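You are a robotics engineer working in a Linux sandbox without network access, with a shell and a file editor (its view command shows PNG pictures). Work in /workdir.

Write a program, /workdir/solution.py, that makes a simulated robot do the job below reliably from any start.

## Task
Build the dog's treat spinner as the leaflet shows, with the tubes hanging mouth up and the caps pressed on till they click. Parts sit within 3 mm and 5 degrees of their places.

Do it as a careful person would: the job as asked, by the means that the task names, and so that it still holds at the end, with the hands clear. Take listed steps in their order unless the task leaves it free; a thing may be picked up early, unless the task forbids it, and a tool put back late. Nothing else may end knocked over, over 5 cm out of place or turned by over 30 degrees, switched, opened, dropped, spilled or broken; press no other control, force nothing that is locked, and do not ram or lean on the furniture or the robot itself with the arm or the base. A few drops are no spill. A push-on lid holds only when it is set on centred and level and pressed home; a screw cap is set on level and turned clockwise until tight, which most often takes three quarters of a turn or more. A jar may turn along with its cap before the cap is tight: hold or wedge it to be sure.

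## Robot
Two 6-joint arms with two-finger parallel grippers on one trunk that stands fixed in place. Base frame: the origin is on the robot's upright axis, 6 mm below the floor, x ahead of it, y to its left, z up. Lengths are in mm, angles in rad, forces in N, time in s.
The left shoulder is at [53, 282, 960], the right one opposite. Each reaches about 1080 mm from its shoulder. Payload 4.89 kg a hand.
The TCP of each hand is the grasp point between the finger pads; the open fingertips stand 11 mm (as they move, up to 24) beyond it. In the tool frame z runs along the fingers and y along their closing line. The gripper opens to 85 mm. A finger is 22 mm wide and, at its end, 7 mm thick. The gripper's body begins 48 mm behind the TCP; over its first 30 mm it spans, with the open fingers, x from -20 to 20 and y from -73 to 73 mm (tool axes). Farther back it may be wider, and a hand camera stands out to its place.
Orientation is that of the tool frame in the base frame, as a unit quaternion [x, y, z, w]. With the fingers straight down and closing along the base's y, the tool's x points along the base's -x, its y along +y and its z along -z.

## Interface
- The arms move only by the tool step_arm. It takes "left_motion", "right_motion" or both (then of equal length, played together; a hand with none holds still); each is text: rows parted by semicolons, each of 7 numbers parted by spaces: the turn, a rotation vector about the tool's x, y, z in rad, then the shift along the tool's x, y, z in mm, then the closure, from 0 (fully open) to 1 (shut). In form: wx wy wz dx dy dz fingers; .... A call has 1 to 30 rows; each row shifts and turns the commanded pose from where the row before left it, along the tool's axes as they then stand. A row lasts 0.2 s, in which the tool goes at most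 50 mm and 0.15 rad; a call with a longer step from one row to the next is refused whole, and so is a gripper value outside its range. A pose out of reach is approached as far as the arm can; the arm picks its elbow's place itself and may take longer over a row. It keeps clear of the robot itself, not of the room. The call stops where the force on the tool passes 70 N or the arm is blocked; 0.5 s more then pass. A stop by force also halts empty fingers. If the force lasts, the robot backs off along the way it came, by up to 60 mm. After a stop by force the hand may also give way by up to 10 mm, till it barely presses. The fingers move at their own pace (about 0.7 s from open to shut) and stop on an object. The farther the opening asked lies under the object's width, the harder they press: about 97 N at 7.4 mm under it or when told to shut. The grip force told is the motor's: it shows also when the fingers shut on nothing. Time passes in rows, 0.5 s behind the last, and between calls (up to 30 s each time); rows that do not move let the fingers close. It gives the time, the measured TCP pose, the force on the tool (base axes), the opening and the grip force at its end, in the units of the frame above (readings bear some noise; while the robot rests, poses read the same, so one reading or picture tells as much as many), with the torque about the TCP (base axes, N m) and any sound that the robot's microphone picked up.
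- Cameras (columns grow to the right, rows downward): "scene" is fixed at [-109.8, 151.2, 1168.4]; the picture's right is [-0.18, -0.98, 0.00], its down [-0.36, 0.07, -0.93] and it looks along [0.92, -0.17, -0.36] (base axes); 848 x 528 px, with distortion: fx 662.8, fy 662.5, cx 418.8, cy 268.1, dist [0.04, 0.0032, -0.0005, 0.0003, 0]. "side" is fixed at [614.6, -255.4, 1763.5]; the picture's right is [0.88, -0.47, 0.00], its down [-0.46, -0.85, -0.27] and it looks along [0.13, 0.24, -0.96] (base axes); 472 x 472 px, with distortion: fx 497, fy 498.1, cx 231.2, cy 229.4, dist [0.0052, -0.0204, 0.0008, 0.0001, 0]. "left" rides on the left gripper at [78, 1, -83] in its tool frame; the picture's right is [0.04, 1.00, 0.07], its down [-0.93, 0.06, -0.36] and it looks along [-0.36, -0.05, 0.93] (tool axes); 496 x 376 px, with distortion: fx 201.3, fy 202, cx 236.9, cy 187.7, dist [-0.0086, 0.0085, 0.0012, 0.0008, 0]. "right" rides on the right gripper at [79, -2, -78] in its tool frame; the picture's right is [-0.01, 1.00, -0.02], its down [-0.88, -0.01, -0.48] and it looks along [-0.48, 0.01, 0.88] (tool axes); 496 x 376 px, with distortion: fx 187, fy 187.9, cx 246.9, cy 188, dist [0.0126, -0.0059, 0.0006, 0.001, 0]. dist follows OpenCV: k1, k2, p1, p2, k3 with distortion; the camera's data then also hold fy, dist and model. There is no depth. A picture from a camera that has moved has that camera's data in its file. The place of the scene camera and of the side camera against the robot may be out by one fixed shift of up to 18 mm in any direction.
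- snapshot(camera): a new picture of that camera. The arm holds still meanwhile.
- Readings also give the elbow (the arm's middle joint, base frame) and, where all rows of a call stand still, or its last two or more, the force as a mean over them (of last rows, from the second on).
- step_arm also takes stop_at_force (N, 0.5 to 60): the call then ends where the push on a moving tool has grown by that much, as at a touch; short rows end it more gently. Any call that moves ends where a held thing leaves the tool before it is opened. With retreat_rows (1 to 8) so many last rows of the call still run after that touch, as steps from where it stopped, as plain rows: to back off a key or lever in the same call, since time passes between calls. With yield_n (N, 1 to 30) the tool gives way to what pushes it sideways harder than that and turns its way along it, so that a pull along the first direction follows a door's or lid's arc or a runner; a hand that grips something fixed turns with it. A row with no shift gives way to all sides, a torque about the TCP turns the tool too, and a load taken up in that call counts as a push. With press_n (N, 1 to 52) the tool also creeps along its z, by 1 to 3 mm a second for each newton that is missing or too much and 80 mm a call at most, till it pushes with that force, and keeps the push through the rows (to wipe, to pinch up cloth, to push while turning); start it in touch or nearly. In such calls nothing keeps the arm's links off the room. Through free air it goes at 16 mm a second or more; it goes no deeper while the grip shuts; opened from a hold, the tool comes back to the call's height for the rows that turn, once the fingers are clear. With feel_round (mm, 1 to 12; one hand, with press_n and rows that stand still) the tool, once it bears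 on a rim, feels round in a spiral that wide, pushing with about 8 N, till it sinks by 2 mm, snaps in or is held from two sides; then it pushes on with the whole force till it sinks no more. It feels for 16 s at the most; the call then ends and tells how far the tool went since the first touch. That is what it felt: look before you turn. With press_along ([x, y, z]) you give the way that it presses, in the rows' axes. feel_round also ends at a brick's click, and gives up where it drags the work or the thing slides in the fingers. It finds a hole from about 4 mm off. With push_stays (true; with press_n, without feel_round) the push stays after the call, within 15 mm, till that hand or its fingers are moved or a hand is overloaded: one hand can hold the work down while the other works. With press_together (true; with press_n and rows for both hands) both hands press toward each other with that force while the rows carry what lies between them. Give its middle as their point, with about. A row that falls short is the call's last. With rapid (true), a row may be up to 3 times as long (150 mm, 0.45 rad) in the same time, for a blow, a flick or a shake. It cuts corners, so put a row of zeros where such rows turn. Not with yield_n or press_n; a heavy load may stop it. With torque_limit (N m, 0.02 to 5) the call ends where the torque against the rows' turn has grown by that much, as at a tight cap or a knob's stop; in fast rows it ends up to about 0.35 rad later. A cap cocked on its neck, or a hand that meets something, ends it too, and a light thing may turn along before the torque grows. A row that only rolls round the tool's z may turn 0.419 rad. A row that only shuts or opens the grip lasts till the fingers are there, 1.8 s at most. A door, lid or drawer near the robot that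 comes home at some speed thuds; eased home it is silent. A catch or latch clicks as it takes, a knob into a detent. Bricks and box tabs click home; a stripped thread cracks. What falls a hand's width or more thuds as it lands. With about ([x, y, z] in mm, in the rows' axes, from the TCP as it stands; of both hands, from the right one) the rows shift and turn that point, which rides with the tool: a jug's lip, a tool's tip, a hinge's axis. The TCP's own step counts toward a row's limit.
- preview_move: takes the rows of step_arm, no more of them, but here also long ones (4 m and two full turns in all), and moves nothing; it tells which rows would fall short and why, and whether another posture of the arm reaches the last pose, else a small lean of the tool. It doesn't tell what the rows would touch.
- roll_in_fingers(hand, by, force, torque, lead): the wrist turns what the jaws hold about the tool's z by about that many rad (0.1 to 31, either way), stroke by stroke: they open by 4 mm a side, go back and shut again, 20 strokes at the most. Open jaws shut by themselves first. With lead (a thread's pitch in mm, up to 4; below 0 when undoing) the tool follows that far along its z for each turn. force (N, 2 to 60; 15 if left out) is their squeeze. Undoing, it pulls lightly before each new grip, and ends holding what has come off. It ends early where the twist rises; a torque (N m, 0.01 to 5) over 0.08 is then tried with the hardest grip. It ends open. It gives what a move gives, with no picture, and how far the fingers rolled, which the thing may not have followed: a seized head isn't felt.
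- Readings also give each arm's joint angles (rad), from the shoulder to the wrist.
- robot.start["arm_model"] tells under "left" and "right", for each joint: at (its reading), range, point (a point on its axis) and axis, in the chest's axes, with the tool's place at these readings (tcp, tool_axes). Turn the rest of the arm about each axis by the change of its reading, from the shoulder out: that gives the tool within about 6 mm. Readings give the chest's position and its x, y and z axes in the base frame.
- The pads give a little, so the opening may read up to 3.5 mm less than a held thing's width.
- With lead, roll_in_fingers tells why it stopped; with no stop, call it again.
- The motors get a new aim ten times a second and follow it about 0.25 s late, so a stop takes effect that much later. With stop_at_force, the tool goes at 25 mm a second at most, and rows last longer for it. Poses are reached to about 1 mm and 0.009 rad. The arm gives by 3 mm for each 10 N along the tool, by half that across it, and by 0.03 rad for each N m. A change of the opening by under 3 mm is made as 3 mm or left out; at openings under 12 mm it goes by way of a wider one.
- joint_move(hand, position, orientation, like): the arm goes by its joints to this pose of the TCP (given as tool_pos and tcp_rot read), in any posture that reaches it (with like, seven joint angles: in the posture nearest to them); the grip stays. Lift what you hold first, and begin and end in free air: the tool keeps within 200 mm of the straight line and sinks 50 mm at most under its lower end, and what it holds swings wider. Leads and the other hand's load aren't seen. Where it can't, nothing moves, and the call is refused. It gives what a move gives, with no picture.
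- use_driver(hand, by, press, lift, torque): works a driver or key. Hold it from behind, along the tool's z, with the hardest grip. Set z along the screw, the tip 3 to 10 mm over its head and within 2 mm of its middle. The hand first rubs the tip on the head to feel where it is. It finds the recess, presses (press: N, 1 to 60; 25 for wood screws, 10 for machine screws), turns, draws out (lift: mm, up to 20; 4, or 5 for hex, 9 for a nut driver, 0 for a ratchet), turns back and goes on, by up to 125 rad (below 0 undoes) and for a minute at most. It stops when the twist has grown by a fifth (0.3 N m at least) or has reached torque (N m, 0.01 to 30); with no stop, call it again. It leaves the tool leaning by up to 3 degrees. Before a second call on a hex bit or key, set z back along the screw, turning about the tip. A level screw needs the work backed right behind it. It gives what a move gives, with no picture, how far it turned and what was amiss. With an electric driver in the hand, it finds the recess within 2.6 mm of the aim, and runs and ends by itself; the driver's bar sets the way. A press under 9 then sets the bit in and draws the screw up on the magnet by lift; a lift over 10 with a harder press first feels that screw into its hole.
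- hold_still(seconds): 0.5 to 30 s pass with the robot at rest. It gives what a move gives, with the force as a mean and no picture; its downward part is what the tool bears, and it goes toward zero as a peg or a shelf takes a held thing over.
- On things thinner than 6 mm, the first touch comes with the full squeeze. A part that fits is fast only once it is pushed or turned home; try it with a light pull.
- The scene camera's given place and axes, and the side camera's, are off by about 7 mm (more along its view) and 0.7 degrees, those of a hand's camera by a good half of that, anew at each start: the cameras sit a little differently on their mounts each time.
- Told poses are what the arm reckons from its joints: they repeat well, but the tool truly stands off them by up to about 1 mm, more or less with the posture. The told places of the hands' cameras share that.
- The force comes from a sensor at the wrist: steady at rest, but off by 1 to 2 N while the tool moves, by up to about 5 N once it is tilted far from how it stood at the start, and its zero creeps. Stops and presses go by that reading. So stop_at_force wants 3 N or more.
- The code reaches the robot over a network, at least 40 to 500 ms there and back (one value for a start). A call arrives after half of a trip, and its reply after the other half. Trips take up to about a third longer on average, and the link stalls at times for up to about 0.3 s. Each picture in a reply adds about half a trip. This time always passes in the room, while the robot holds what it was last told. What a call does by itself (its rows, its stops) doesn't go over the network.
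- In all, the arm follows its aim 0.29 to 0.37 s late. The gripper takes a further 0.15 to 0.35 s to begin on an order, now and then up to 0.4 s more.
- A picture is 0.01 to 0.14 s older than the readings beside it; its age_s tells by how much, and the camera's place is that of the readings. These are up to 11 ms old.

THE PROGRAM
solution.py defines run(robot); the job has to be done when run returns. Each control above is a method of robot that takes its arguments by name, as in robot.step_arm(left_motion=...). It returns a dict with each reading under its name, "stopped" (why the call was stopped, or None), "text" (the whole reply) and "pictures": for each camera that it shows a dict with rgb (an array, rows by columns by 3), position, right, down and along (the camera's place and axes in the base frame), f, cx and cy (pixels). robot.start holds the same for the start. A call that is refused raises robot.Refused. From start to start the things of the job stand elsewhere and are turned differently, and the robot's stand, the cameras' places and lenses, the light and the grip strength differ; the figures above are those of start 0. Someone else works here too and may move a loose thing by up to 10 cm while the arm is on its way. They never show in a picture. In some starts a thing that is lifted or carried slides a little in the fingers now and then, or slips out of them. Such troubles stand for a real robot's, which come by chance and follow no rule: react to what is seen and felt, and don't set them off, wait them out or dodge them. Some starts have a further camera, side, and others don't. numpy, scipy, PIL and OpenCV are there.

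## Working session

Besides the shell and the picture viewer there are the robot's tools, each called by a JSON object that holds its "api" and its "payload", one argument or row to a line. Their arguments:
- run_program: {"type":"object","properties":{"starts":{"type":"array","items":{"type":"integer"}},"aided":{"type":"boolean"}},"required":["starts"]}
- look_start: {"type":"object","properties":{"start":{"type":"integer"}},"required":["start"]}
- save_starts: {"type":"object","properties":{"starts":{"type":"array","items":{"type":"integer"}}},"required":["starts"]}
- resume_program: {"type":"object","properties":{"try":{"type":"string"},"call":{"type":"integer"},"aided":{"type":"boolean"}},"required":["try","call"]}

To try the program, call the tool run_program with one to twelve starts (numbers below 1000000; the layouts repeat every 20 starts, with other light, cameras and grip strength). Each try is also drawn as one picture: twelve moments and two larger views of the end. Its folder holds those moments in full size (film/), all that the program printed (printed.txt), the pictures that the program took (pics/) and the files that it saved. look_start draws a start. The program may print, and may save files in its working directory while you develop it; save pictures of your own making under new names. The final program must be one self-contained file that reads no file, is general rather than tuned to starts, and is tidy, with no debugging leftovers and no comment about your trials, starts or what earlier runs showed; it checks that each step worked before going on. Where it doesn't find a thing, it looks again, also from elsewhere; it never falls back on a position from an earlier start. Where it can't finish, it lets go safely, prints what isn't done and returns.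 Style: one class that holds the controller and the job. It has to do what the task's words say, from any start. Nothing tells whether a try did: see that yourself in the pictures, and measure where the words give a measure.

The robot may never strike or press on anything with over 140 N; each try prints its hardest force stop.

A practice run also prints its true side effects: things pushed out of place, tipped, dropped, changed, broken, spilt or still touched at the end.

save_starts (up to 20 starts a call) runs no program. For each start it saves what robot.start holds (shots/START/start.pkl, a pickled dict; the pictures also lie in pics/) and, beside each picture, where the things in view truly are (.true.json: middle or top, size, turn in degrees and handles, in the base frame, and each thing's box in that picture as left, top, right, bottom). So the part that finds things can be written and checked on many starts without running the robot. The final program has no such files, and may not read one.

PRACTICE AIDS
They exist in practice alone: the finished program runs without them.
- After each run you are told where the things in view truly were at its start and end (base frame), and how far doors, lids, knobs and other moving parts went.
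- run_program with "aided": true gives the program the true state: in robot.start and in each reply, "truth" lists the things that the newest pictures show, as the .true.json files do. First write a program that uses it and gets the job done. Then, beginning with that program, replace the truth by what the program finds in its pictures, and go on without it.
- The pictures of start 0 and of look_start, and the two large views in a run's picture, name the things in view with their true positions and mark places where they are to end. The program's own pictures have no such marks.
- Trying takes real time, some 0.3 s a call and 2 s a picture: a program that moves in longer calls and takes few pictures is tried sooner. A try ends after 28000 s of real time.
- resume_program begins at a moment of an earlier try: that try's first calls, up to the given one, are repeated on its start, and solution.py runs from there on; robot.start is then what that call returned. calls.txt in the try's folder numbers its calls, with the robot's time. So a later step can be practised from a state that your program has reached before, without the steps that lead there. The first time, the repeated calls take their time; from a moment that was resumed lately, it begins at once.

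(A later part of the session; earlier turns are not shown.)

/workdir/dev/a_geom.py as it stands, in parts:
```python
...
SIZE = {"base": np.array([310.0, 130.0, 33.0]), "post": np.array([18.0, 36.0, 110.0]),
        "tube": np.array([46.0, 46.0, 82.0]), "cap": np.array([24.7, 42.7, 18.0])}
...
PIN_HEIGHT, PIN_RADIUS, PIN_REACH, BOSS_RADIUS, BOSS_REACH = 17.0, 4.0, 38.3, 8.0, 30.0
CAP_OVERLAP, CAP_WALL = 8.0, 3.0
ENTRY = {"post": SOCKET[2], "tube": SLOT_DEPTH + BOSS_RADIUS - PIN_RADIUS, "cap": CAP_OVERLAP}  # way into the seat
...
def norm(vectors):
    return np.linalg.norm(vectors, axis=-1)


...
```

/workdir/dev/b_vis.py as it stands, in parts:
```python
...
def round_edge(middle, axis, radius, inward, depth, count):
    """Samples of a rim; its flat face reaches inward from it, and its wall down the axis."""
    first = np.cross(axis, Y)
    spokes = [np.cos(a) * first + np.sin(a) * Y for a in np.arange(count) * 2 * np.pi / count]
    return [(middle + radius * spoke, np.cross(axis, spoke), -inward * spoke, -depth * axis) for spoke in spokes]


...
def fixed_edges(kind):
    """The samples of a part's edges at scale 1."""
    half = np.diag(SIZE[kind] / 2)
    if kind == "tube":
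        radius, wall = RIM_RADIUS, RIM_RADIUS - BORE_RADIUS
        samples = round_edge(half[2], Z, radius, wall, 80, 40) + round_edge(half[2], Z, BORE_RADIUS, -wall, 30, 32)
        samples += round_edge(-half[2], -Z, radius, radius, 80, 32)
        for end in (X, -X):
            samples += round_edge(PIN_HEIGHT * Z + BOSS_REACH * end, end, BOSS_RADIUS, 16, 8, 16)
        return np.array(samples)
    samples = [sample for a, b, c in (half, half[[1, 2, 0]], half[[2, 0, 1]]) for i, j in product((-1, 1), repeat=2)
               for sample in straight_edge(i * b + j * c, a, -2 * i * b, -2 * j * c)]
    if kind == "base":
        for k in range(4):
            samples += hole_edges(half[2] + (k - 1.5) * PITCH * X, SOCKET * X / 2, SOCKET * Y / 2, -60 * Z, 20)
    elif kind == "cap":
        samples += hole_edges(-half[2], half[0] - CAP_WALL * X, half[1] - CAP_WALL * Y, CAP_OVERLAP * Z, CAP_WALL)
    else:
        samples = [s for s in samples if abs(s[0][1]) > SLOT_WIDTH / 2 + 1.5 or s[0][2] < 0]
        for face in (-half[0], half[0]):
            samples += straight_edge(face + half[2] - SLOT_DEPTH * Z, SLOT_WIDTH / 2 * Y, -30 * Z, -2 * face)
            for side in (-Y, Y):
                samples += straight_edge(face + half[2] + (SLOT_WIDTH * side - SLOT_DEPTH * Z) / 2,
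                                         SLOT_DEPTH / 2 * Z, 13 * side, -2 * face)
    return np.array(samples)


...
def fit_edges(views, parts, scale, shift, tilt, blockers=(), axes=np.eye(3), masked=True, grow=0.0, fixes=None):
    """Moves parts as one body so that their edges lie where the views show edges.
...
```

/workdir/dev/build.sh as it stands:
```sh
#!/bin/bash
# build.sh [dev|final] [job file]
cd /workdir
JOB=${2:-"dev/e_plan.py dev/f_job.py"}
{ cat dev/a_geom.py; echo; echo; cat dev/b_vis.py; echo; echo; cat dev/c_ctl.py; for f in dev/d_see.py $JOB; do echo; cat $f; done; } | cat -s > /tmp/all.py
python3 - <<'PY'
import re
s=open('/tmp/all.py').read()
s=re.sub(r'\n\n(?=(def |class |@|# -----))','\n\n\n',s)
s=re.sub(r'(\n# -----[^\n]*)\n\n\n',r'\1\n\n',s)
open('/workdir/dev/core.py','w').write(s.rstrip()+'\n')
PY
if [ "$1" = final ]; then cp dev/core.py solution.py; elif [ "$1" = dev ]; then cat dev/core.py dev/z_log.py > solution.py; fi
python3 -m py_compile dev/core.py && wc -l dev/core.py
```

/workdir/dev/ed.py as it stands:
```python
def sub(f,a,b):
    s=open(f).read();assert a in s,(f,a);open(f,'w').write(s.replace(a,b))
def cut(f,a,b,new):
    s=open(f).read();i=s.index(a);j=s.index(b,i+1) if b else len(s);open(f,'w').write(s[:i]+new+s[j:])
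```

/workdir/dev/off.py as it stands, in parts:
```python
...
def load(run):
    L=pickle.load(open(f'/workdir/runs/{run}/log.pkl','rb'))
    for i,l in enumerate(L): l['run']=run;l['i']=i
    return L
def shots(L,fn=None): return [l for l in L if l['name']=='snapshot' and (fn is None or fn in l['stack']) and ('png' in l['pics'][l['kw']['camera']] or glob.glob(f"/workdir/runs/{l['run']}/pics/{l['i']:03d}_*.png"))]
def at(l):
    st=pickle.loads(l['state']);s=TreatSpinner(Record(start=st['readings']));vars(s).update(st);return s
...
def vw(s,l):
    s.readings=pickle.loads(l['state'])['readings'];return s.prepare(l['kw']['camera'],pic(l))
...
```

View /tmp/s.png

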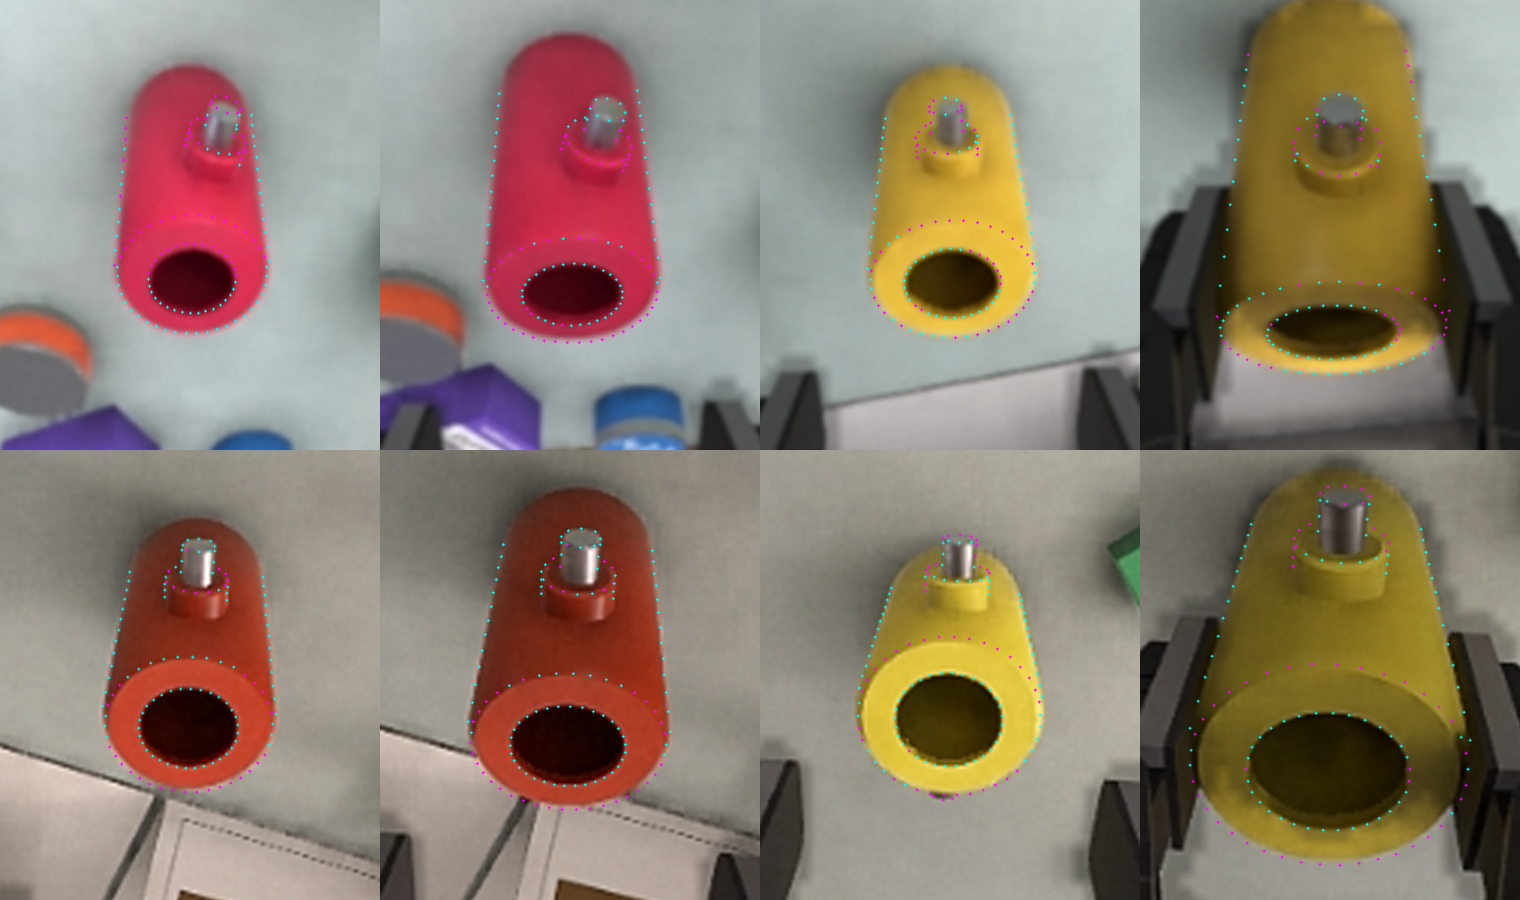

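```bash
cd /workdir/dev && python3 - <<'EOF'
from ed import *
sub('b_vis.py','round_edge(-half[2], -Z, radius, radius, 80, 32)','round_edge(FOOT * Z - half[2], -Z, half[0, 0] - 0.2, radius, 80, 32)')
sub('a_geom.py','CAP_OVERLAP, CAP_WALL','FOOT = 0.0\nCAP_OVERLAP, CAP_WALL')
EOF
./build.sh none; cat > t10.py <<'EOF'
from off import *
D=[]
for r in ('011_start0','011_start1','011_start3','011_start18','010_start6'):
    L=load(r)
    for l in [l for l in shots(L,'pick') if 4<=len(at(l).fitted)<7][::2]:
        s=at(L[l['i']+1]);v=vw(s,l);p=s.held.part if s.held else min(s.loose,key=lambda p:norm((p.pose-v.tool)[:2,3]))
        if p.kind=='tube': D.append(([v],p,s.scale))
    s=at(L[45]);V=[vw(s,l) for l in shots(L,'look_over_table')[3:6]]
    D+=[(V,p,s.scale) for p in s.loose if p.kind=='tube']
def score():
    core.fixed_edges.cache_clear();return np.mean([fit_edges(V,[p],sc,(1,1,.7),(0,0,2)).support for V,p,sc in D])
def setv(n,d):
    if n=='D': core.SIZE['tube'][:2]+=2*d
    elif n=='H': core.SIZE['tube'][2]+=2*d
    else: setattr(core,n,getattr(core,n)+d)
best=score();print(len(D),best)
for it in range(2):
  for n in ('D','RIM_RADIUS','FOOT','BORE_RADIUS','H','BOSS_RADIUS','BOSS_REACH','PIN_HEIGHT','PIN_REACH','PIN_RADIUS'):
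    for d in (-.3,.3):
        while True:
            setv(n,d);x=score()
            if x>best+.0005: best=x
            else: setv(n,-d);break
    if it: print(n,getattr(core,n,core.SIZE['tube']),round(best,3),flush=True)
EOF
OMP_NUM_THREADS=1 python3 t10.py
```

```text
1454 dev/core.py
28 0.6383982693240716
D [45.4 45.4 81.4] 0.715
RIM_RADIUS 21.099999999999998 0.719
FOOT 0.8999999999999999 0.719
BORE_RADIUS 12.399999999999999 0.719
H [45.4 45.4 81.4] 0.719
BOSS_RADIUS 7.7 0.721
BOSS_REACH 28.499999999999996 0.722
PIN_HEIGHT 17.3 0.723
PIN_REACH 38.3 0.723
PIN_RADIUS 3.7 0.725
```

```bash
cd /workdir/dev && ls && wc -l *.py && cat build.sh && cat a_geom.py
```

```text
__pycache__
a_geom.py
b_vis.py
build.sh
c_ctl.py
collect2.py
collect_head.py
collect_tail.py
core.py
d_see.py
e_plan.py
ed.py
f_job.py
geo.py
lay.py
lib0.py
off.py
rect0.py
sheet.py
t1.py
t10.py
t11.py
t12.py
t13.py
t2.py
t3.py
t4.py
t5.py
t6.py
t7.py
t8.py
t9.py
z_log.py
   222 a_geom.py
   461 b_vis.py
   182 c_ctl.py
    13 collect2.py
     4 collect_head.py
    32 collect_tail.py
  1454 core.py
   308 d_see.py
    89 e_plan.py
     4 ed.py
   189 f_job.py
    35 geo.py
    37 lay.py
    37 lib0.py
    61 off.py
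    19 rect0.py
    12 sheet.py
    26 t1.py
    24 t10.py
    25 t11.py
    19 t12.py
    19 t13.py
    20 t2.py
    37 t3.py
    16 t4.py
    14 t5.py
    13 t6.py
    15 t7.py
     7 t8.py
    14 t9.py
    29 z_log.py
  3437 total
#!/bin/bash
# build.sh [dev|final] [job file]
cd /workdir
JOB=${2:-"dev/e_plan.py dev/f_job.py"}
{ cat dev/a_geom.py; echo; echo; cat dev/b_vis.py; echo; echo; cat dev/c_ctl.py; for f in dev/d_see.py $JOB; do echo; cat $f; done; } | cat -s > /tmp/all.py
python3 - <<'PY'
import re
s=open('/tmp/all.py').read()
s=re.sub(r'\n\n(?=(def |class |@|# -----))','\n\n\n',s)
s=re.sub(r'(\n# -----[^\n]*)\n\n\n',r'\1\n\n',s)
open('/workdir/dev/core.py','w').write(s.rstrip()+'\n')
PY
if [ "$1" = final ]; then cp dev/core.py solution.py; elif [ "$1" = dev ]; then cat dev/core.py dev/z_log.py > solution.py; fi
python3 -m py_compile dev/core.py && wc -l dev/core.py
"""Builds the treat spinner: four posts into the base, three tubes into the forks, four caps on top.

Lengths are in mm, angles in rad, and a pose is a 4 x 4 matrix in the base frame.
"""
from functools import lru_cache
from itertools import combinations, permutations, product
from types import SimpleNamespace as Record

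import cv2
import numpy as np
from scipy import ndimage
from scipy.spatial.transform import Rotation

DEG = np.pi / 180
X, Y, Z = np.eye(3)
DOWN = np.diag([-1.0, 1.0, -1.0])
HALF_TURN = np.diag([-1.0, -1.0, 1.0, 1.0])

# The robot.
HANDS = ("left", "right")
SIDE = {"left": 1, "right": -1}
OTHER = {"left": "right", "right": "left"}
UPPER_ARM, FOREARM, WRIST_OFFSET, WRIST_LINK, HAND_LENGTH = 425.0, 392.2, 134.0, 100.0, 242.0
FULL_OPENING = 85.2
CAMERA_PLACE = np.array([80.0, 0.0, -81.0])
CAMERA_DOUBT = np.array([2.5, 2.5, 5, 0.4 * DEG, 0.4 * DEG, 0.4 * DEG, 0.008, 1, 1, 0.003])  # see correct_view
FINGER_GAP = 6.0  # between an open finger and the part
SQUEEZE = 14.0  # how far under a part's width the fingers are asked to go
TOUCH = 5.0  # N
FLIGHT_LEVEL = 145.0  # above the table; lower down the hands only move up and down
FREE_RAY = np.array([-0.19, 0.0, 0.98])  # the middle of what a hand's camera sees past the fingers

# The kit at scale 1. Its scale is measured at the start.
SIZE = {"base": np.array([310.0, 130.0, 33.0]), "post": np.array([18.0, 36.0, 110.0]),
        "tube": np.array([46.0, 46.0, 82.0]), "cap": np.array([24.7, 42.7, 18.0])}
PITCH = 80.05
SOCKET = np.array([18.7, 36.7, 20.0])
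SLOT_WIDTH, SLOT_DEPTH = 9.0, 22.0
RIM_RADIUS, BORE_RADIUS = 22.0, 13.0
PIN_HEIGHT, PIN_RADIUS, PIN_REACH, BOSS_RADIUS, BOSS_REACH = 17.0, 4.0, 38.3, 8.0, 30.0
FOOT = 0.0
CAP_OVERLAP, CAP_WALL = 8.0, 3.0
ENTRY = {"post": SOCKET[2], "tube": SLOT_DEPTH + BOSS_RADIUS - PIN_RADIUS, "cap": CAP_OVERLAP}  # way into the seat
LIFT = {"post": 45.0, "tube": 92.0, "cap": 35.0}  # straight up till the part is clear of its neighbours
TUBE_COLOURS = ("red", "yellow", "blue")
KIT = (*product(["tube"], TUBE_COLOURS), ("post", "wood"), ("cap", "green"))
SURE = {"post": 0.43, "tube": 0.33, "cap": 0.55}  # the share of its edges that shows a part to be there
HUES = {"wood": (-22, 62), "red": (-40, 18), "yellow": (31, 76), "green": (88, 168), "blue": (185, 250)}
FACES = {"post": (-X, X, Y, -Y, Z, -Z), "tube": (Z, Y, -Y, -Z), "cap": (Z, X, -X, Y, -Y, -Z)}  # can lie uppermost

# The leaflet's sheet: its slope, its drawings as (darkness, outline), and the view from above on it.
SHEET_SLOPE, SHEET_HEIGHT, SHEET_FOOT = 62 * DEG, 297.0, -96.0
DRAWINGS = [(1.0, [(75, 40), (197, 40), (197, 91), (75, 91)]),
            (0.9, [(-58, 61), (44, 33), (62, 52), (47, 86), (-43, 109), (-46, 79)]),
            (0.5, [(-192, 39), (-91, 13), (-72, 34), (-93, 66), (-173, 86)]),
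            (1.0, [(-194, 197), (-175, 218), (-72, 194), (-88, 165), (-193, 188)]),
            (0.5, [(-58, 170), (42, 146), (61, 168), (-40, 192)]),
            (0.55, [(77, 170), (177, 146), (196, 168), (170, 215), (105, 232)])]
PLAN_MIDDLE, PLAN_PITCH = np.array([136.0, 65.5, 0.0]), 31.7


# ---------------------------------------------------------------------------- geometry

def turn(vector):
    """The rotation matrix of a rotation vector."""
    return cv2.Rodrigues(np.asarray(vector, float))[0]


def turn_vector(rotation):
    return Rotation.from_matrix(rotation).as_rotvec()


def make_pose(position=(0, 0, 0), rotation=np.eye(3)):
    pose = np.eye(4)
    pose[:3, :3], pose[:3, 3] = rotation, position
    return pose


def inverse(pose):
    return make_pose(-pose[:3, :3].T @ pose[:3, 3], pose[:3, :3].T)


def shifted(pose, shift):
    moved = np.array(pose, float)
    moved[..., :3, 3] += shift
    return moved


def carry(pose, points):
    """Points given in a pose's frame, in the frame that the pose is given in."""
    return np.asarray(points, float) @ pose[:3, :3].T + pose[:3, 3]


def norm(vectors):
    return np.linalg.norm(vectors, axis=-1)


def pose_gap(a, b):
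    """The distance and the angle between two poses."""
    return norm(a[:3, 3] - b[:3, 3]), norm(turn_vector(a[:3, :3].T @ b[:3, :3]))


def hand_rotation(twist, swing=(0, 0, 0)):
    """Fingers down, twisted about the vertical, then swung by a level rotation vector."""
    return turn(swing) @ turn(twist * Z) @ DOWN


def twist_and_swing(rotation):
    axis = np.cross(-Z, rotation[:, 2])
    swing = axis / max(norm(axis), 1e-9) * np.arctan2(norm(axis), -rotation[2, 2])
    rest = turn(-swing) @ rotation @ DOWN
    return np.arctan2(rest[1, 0], rest[0, 0]), swing


def between(start, goal, stride=45.0, long_way=False):
    """Poses one row apart that lead from start to goal, the hand twisting the short or the long way."""
    twist0, swing0 = twist_and_swing(start[:3, :3])
    twist1, swing1 = twist_and_swing(goal[:3, :3])
    twist = (twist1 - twist0 + np.pi) % (2 * np.pi) - np.pi
    if long_way:
        twist -= np.copysign(2 * np.pi, twist)
    shift, swing = goal[:3, 3] - start[:3, 3], swing1 - swing0
    count = int(np.ceil(max(norm(shift) / stride, (abs(twist) + norm(swing)) / 0.145, 1)))
    return [make_pose(start[:3, 3] + t * shift, hand_rotation(twist0 + t * twist, swing0 + t * swing))
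            for t in np.arange(1, count + 1) / count]


def solid(pose, half, is_round=False):
    """A box, or a cylinder about its z."""
    return Record(pose=pose, half=np.asarray(half, float), is_round=is_round)


def block(frame, low, high):
    """The box between two corners given in a frame."""
    low, high = np.asarray(low, float), np.asarray(high, float)
    return solid(frame @ make_pose((low + high) / 2), (high - low) / 2)


def distance_to(body, points):
    """The signed distance of points from a solid."""
    local = (points - body.pose[:3, 3]) @ body.pose[:3, :3]
    x, y, z = (np.abs(local[..., i]) - body.half[i] for i in range(3))
    if body.is_round:
        x, y = np.hypot(local[..., 0], local[..., 1]) - body.half[0], -1e3
    outside = np.sqrt(np.maximum(x, 0) ** 2 + np.maximum(y, 0) ** 2 + np.maximum(z, 0) ** 2)
    return outside + np.minimum(np.maximum(np.maximum(x, y), z), 0)


def hides(body, eye, points, grow=0.0):
    """Which points a solid hides from the eye."""
    origin = (eye - body.pose[:3, 3]) @ body.pose[:3, :3]
    rays = (points - eye) @ body.pose[:3, :3] + 1e-9
    half = body.half + grow
    ends = np.stack([(-half - origin) / rays, (half - origin) / rays])
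    enter, leave = ends.min(0).max(1), ends.max(0).min(1)
    if body.is_round:
        a, b = (rays[:, :2] ** 2).sum(1), rays[:, :2] @ origin[:2]
        root = np.sqrt(np.maximum(b * b - a * (origin[:2] @ origin[:2] - half[0] ** 2), 0))
        enter, leave = np.maximum(enter, (-b - root) / a), np.minimum(leave, (root - b) / a)
    return (enter < leave) & (enter < 1) & (leave > 0)


# ---------------------------------------------------------------------------- the arm's shape

def fingertip(opening):
    """How far the fingertips stand beyond the TCP."""
    return np.interp(opening, [0, 18, 36, 48, 60, 72, 85], [23.6, 23.8, 22.6, 21.0, 18.5, 15.2, 10.4])


def hand_spheres(opening):
    """Rows of x, y, z and radius that fill the hand and its camera, in the tool frame."""
    inner, tip, knuckle = opening / 2, fingertip(opening), 40 + 0.15 * opening
    finger = [(x, inner + 3.5, tip - z, 3.8) for x in (-7.5, -2.5, 2.5, 7.5) for z in (3.8, 9, 15)]
    finger += [(x, inner + 3.5, tip - 1, 1) for x in (-10.3, 10.3)]
    finger += [(x, inner + 5.5, tip - z, 6) for x in (-7, 0, 7) for z in (22, 30, 37)]
    finger += [(x, inner + 11, tip - 48, 11) for x in (-8, 8)]
    finger += [(x, (inner + 17 + knuckle) / 2, (tip - 112) / 2, 13) for x in (-6, 6)]
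    finger += [(x, (inner + 17) / 2, -50, 11) for x in (-9, 9)]
    finger += [(0, knuckle, -68, 20), (0, 22, -70, 22), (0, 40, -90, 20)]
    body = [(0, 0, -70, 22), (0, 0, -105, 40), (88, 0, -98, 27), (58, 0, -118, 14), (-42, 0, -105, 19)]
    body += [(0, 0, -z, 44) for z in (130, 160, 190, 215)] + [(0, 0, -242, 52), (0, 0, -262, 52)]
    return np.array(finger + [(x, -y, z, r) for x, y, z, r in finger] + body, float)


def posture(hand, poses):
    """The arm's posture at tool poses: its links as spheres, its wrist's roll, and its strain.

    The strain is 0 well inside the working range and 1 at the limit of what the arm is asked to do.
    """
    side, tool_x, tool_z = SIDE[hand], poses[:, :3, 0], poses[:, :3, 2]
    root = np.array([60.0, 420.0 * side, 960.0])
    wrist = poses[:, :3, 3] - HAND_LENGTH * tool_z - root
    span = np.maximum(norm(wrist[:, :2]), WRIST_OFFSET)
    heading = np.arctan2(wrist[:, 1], wrist[:, 0]) + side * np.arcsin(WRIST_OFFSET / span)
    ahead = np.stack([np.cos(heading), np.sin(heading), 0 * heading], 1)
    across = np.cross(Z, ahead)
    pitch = np.arctan2(-(tool_z * ahead).sum(1), -tool_z[:, 2])
    link = np.cos(pitch)[:, None] * ahead - np.sin(pitch)[:, None] * Z
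    joint = wrist - WRIST_LINK * link
    forearm_end = joint + side * WRIST_OFFSET * across
    stretch = norm(forearm_end)
    bend = (UPPER_ARM ** 2 + stretch ** 2 - FOREARM ** 2) / (2 * UPPER_ARM * stretch)
    rise = np.arcsin(forearm_end[:, 2] / stretch) + np.arccos(np.clip(bend, -1, 1))
    elbow = UPPER_ARM * (np.cos(rise)[:, None] * ahead + np.sin(rise)[:, None] * Z)
    roll = np.arctan2((np.cross(-link, tool_x) * tool_z).sum(1), -(link * tool_x).sum(1))
    sway = np.arcsin(np.clip((tool_z * across).sum(1), -1, 1))
    strain = np.max([(stretch - 750) / 61, (330 - stretch) / 80, (np.abs(roll) - 2.4) / 0.48,
                     (np.abs(sway) / DEG - 55) / 17, (pitch / DEG - 45) / 20, (-pitch / DEG - 65) / 20,
                     0 * roll], 0)
    centres = [(wrist + joint) / 2, joint, (joint + forearm_end) / 2]
    centres += [forearm_end + t * (elbow - forearm_end) for t in np.linspace(0, 1, 8)]
    return Record(centres=np.stack(centres, 1) + root, radii=np.array([48, 58, 48] + [58] * 7 + [70]),
                  roll=roll, strain=strain)


def arm_spheres(hand, poses, spheres):
    """The centres and radii of the spheres that ride with the tool, followed by those of the arm."""
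    arm = posture(hand, poses)
    riding = spheres[:, :3] @ poses[:, :3, :3].transpose(0, 2, 1) + poses[:, None, :3, 3]
    return np.concatenate([riding, arm.centres], 1), np.concatenate([spheres[:, 3], arm.radii])
```

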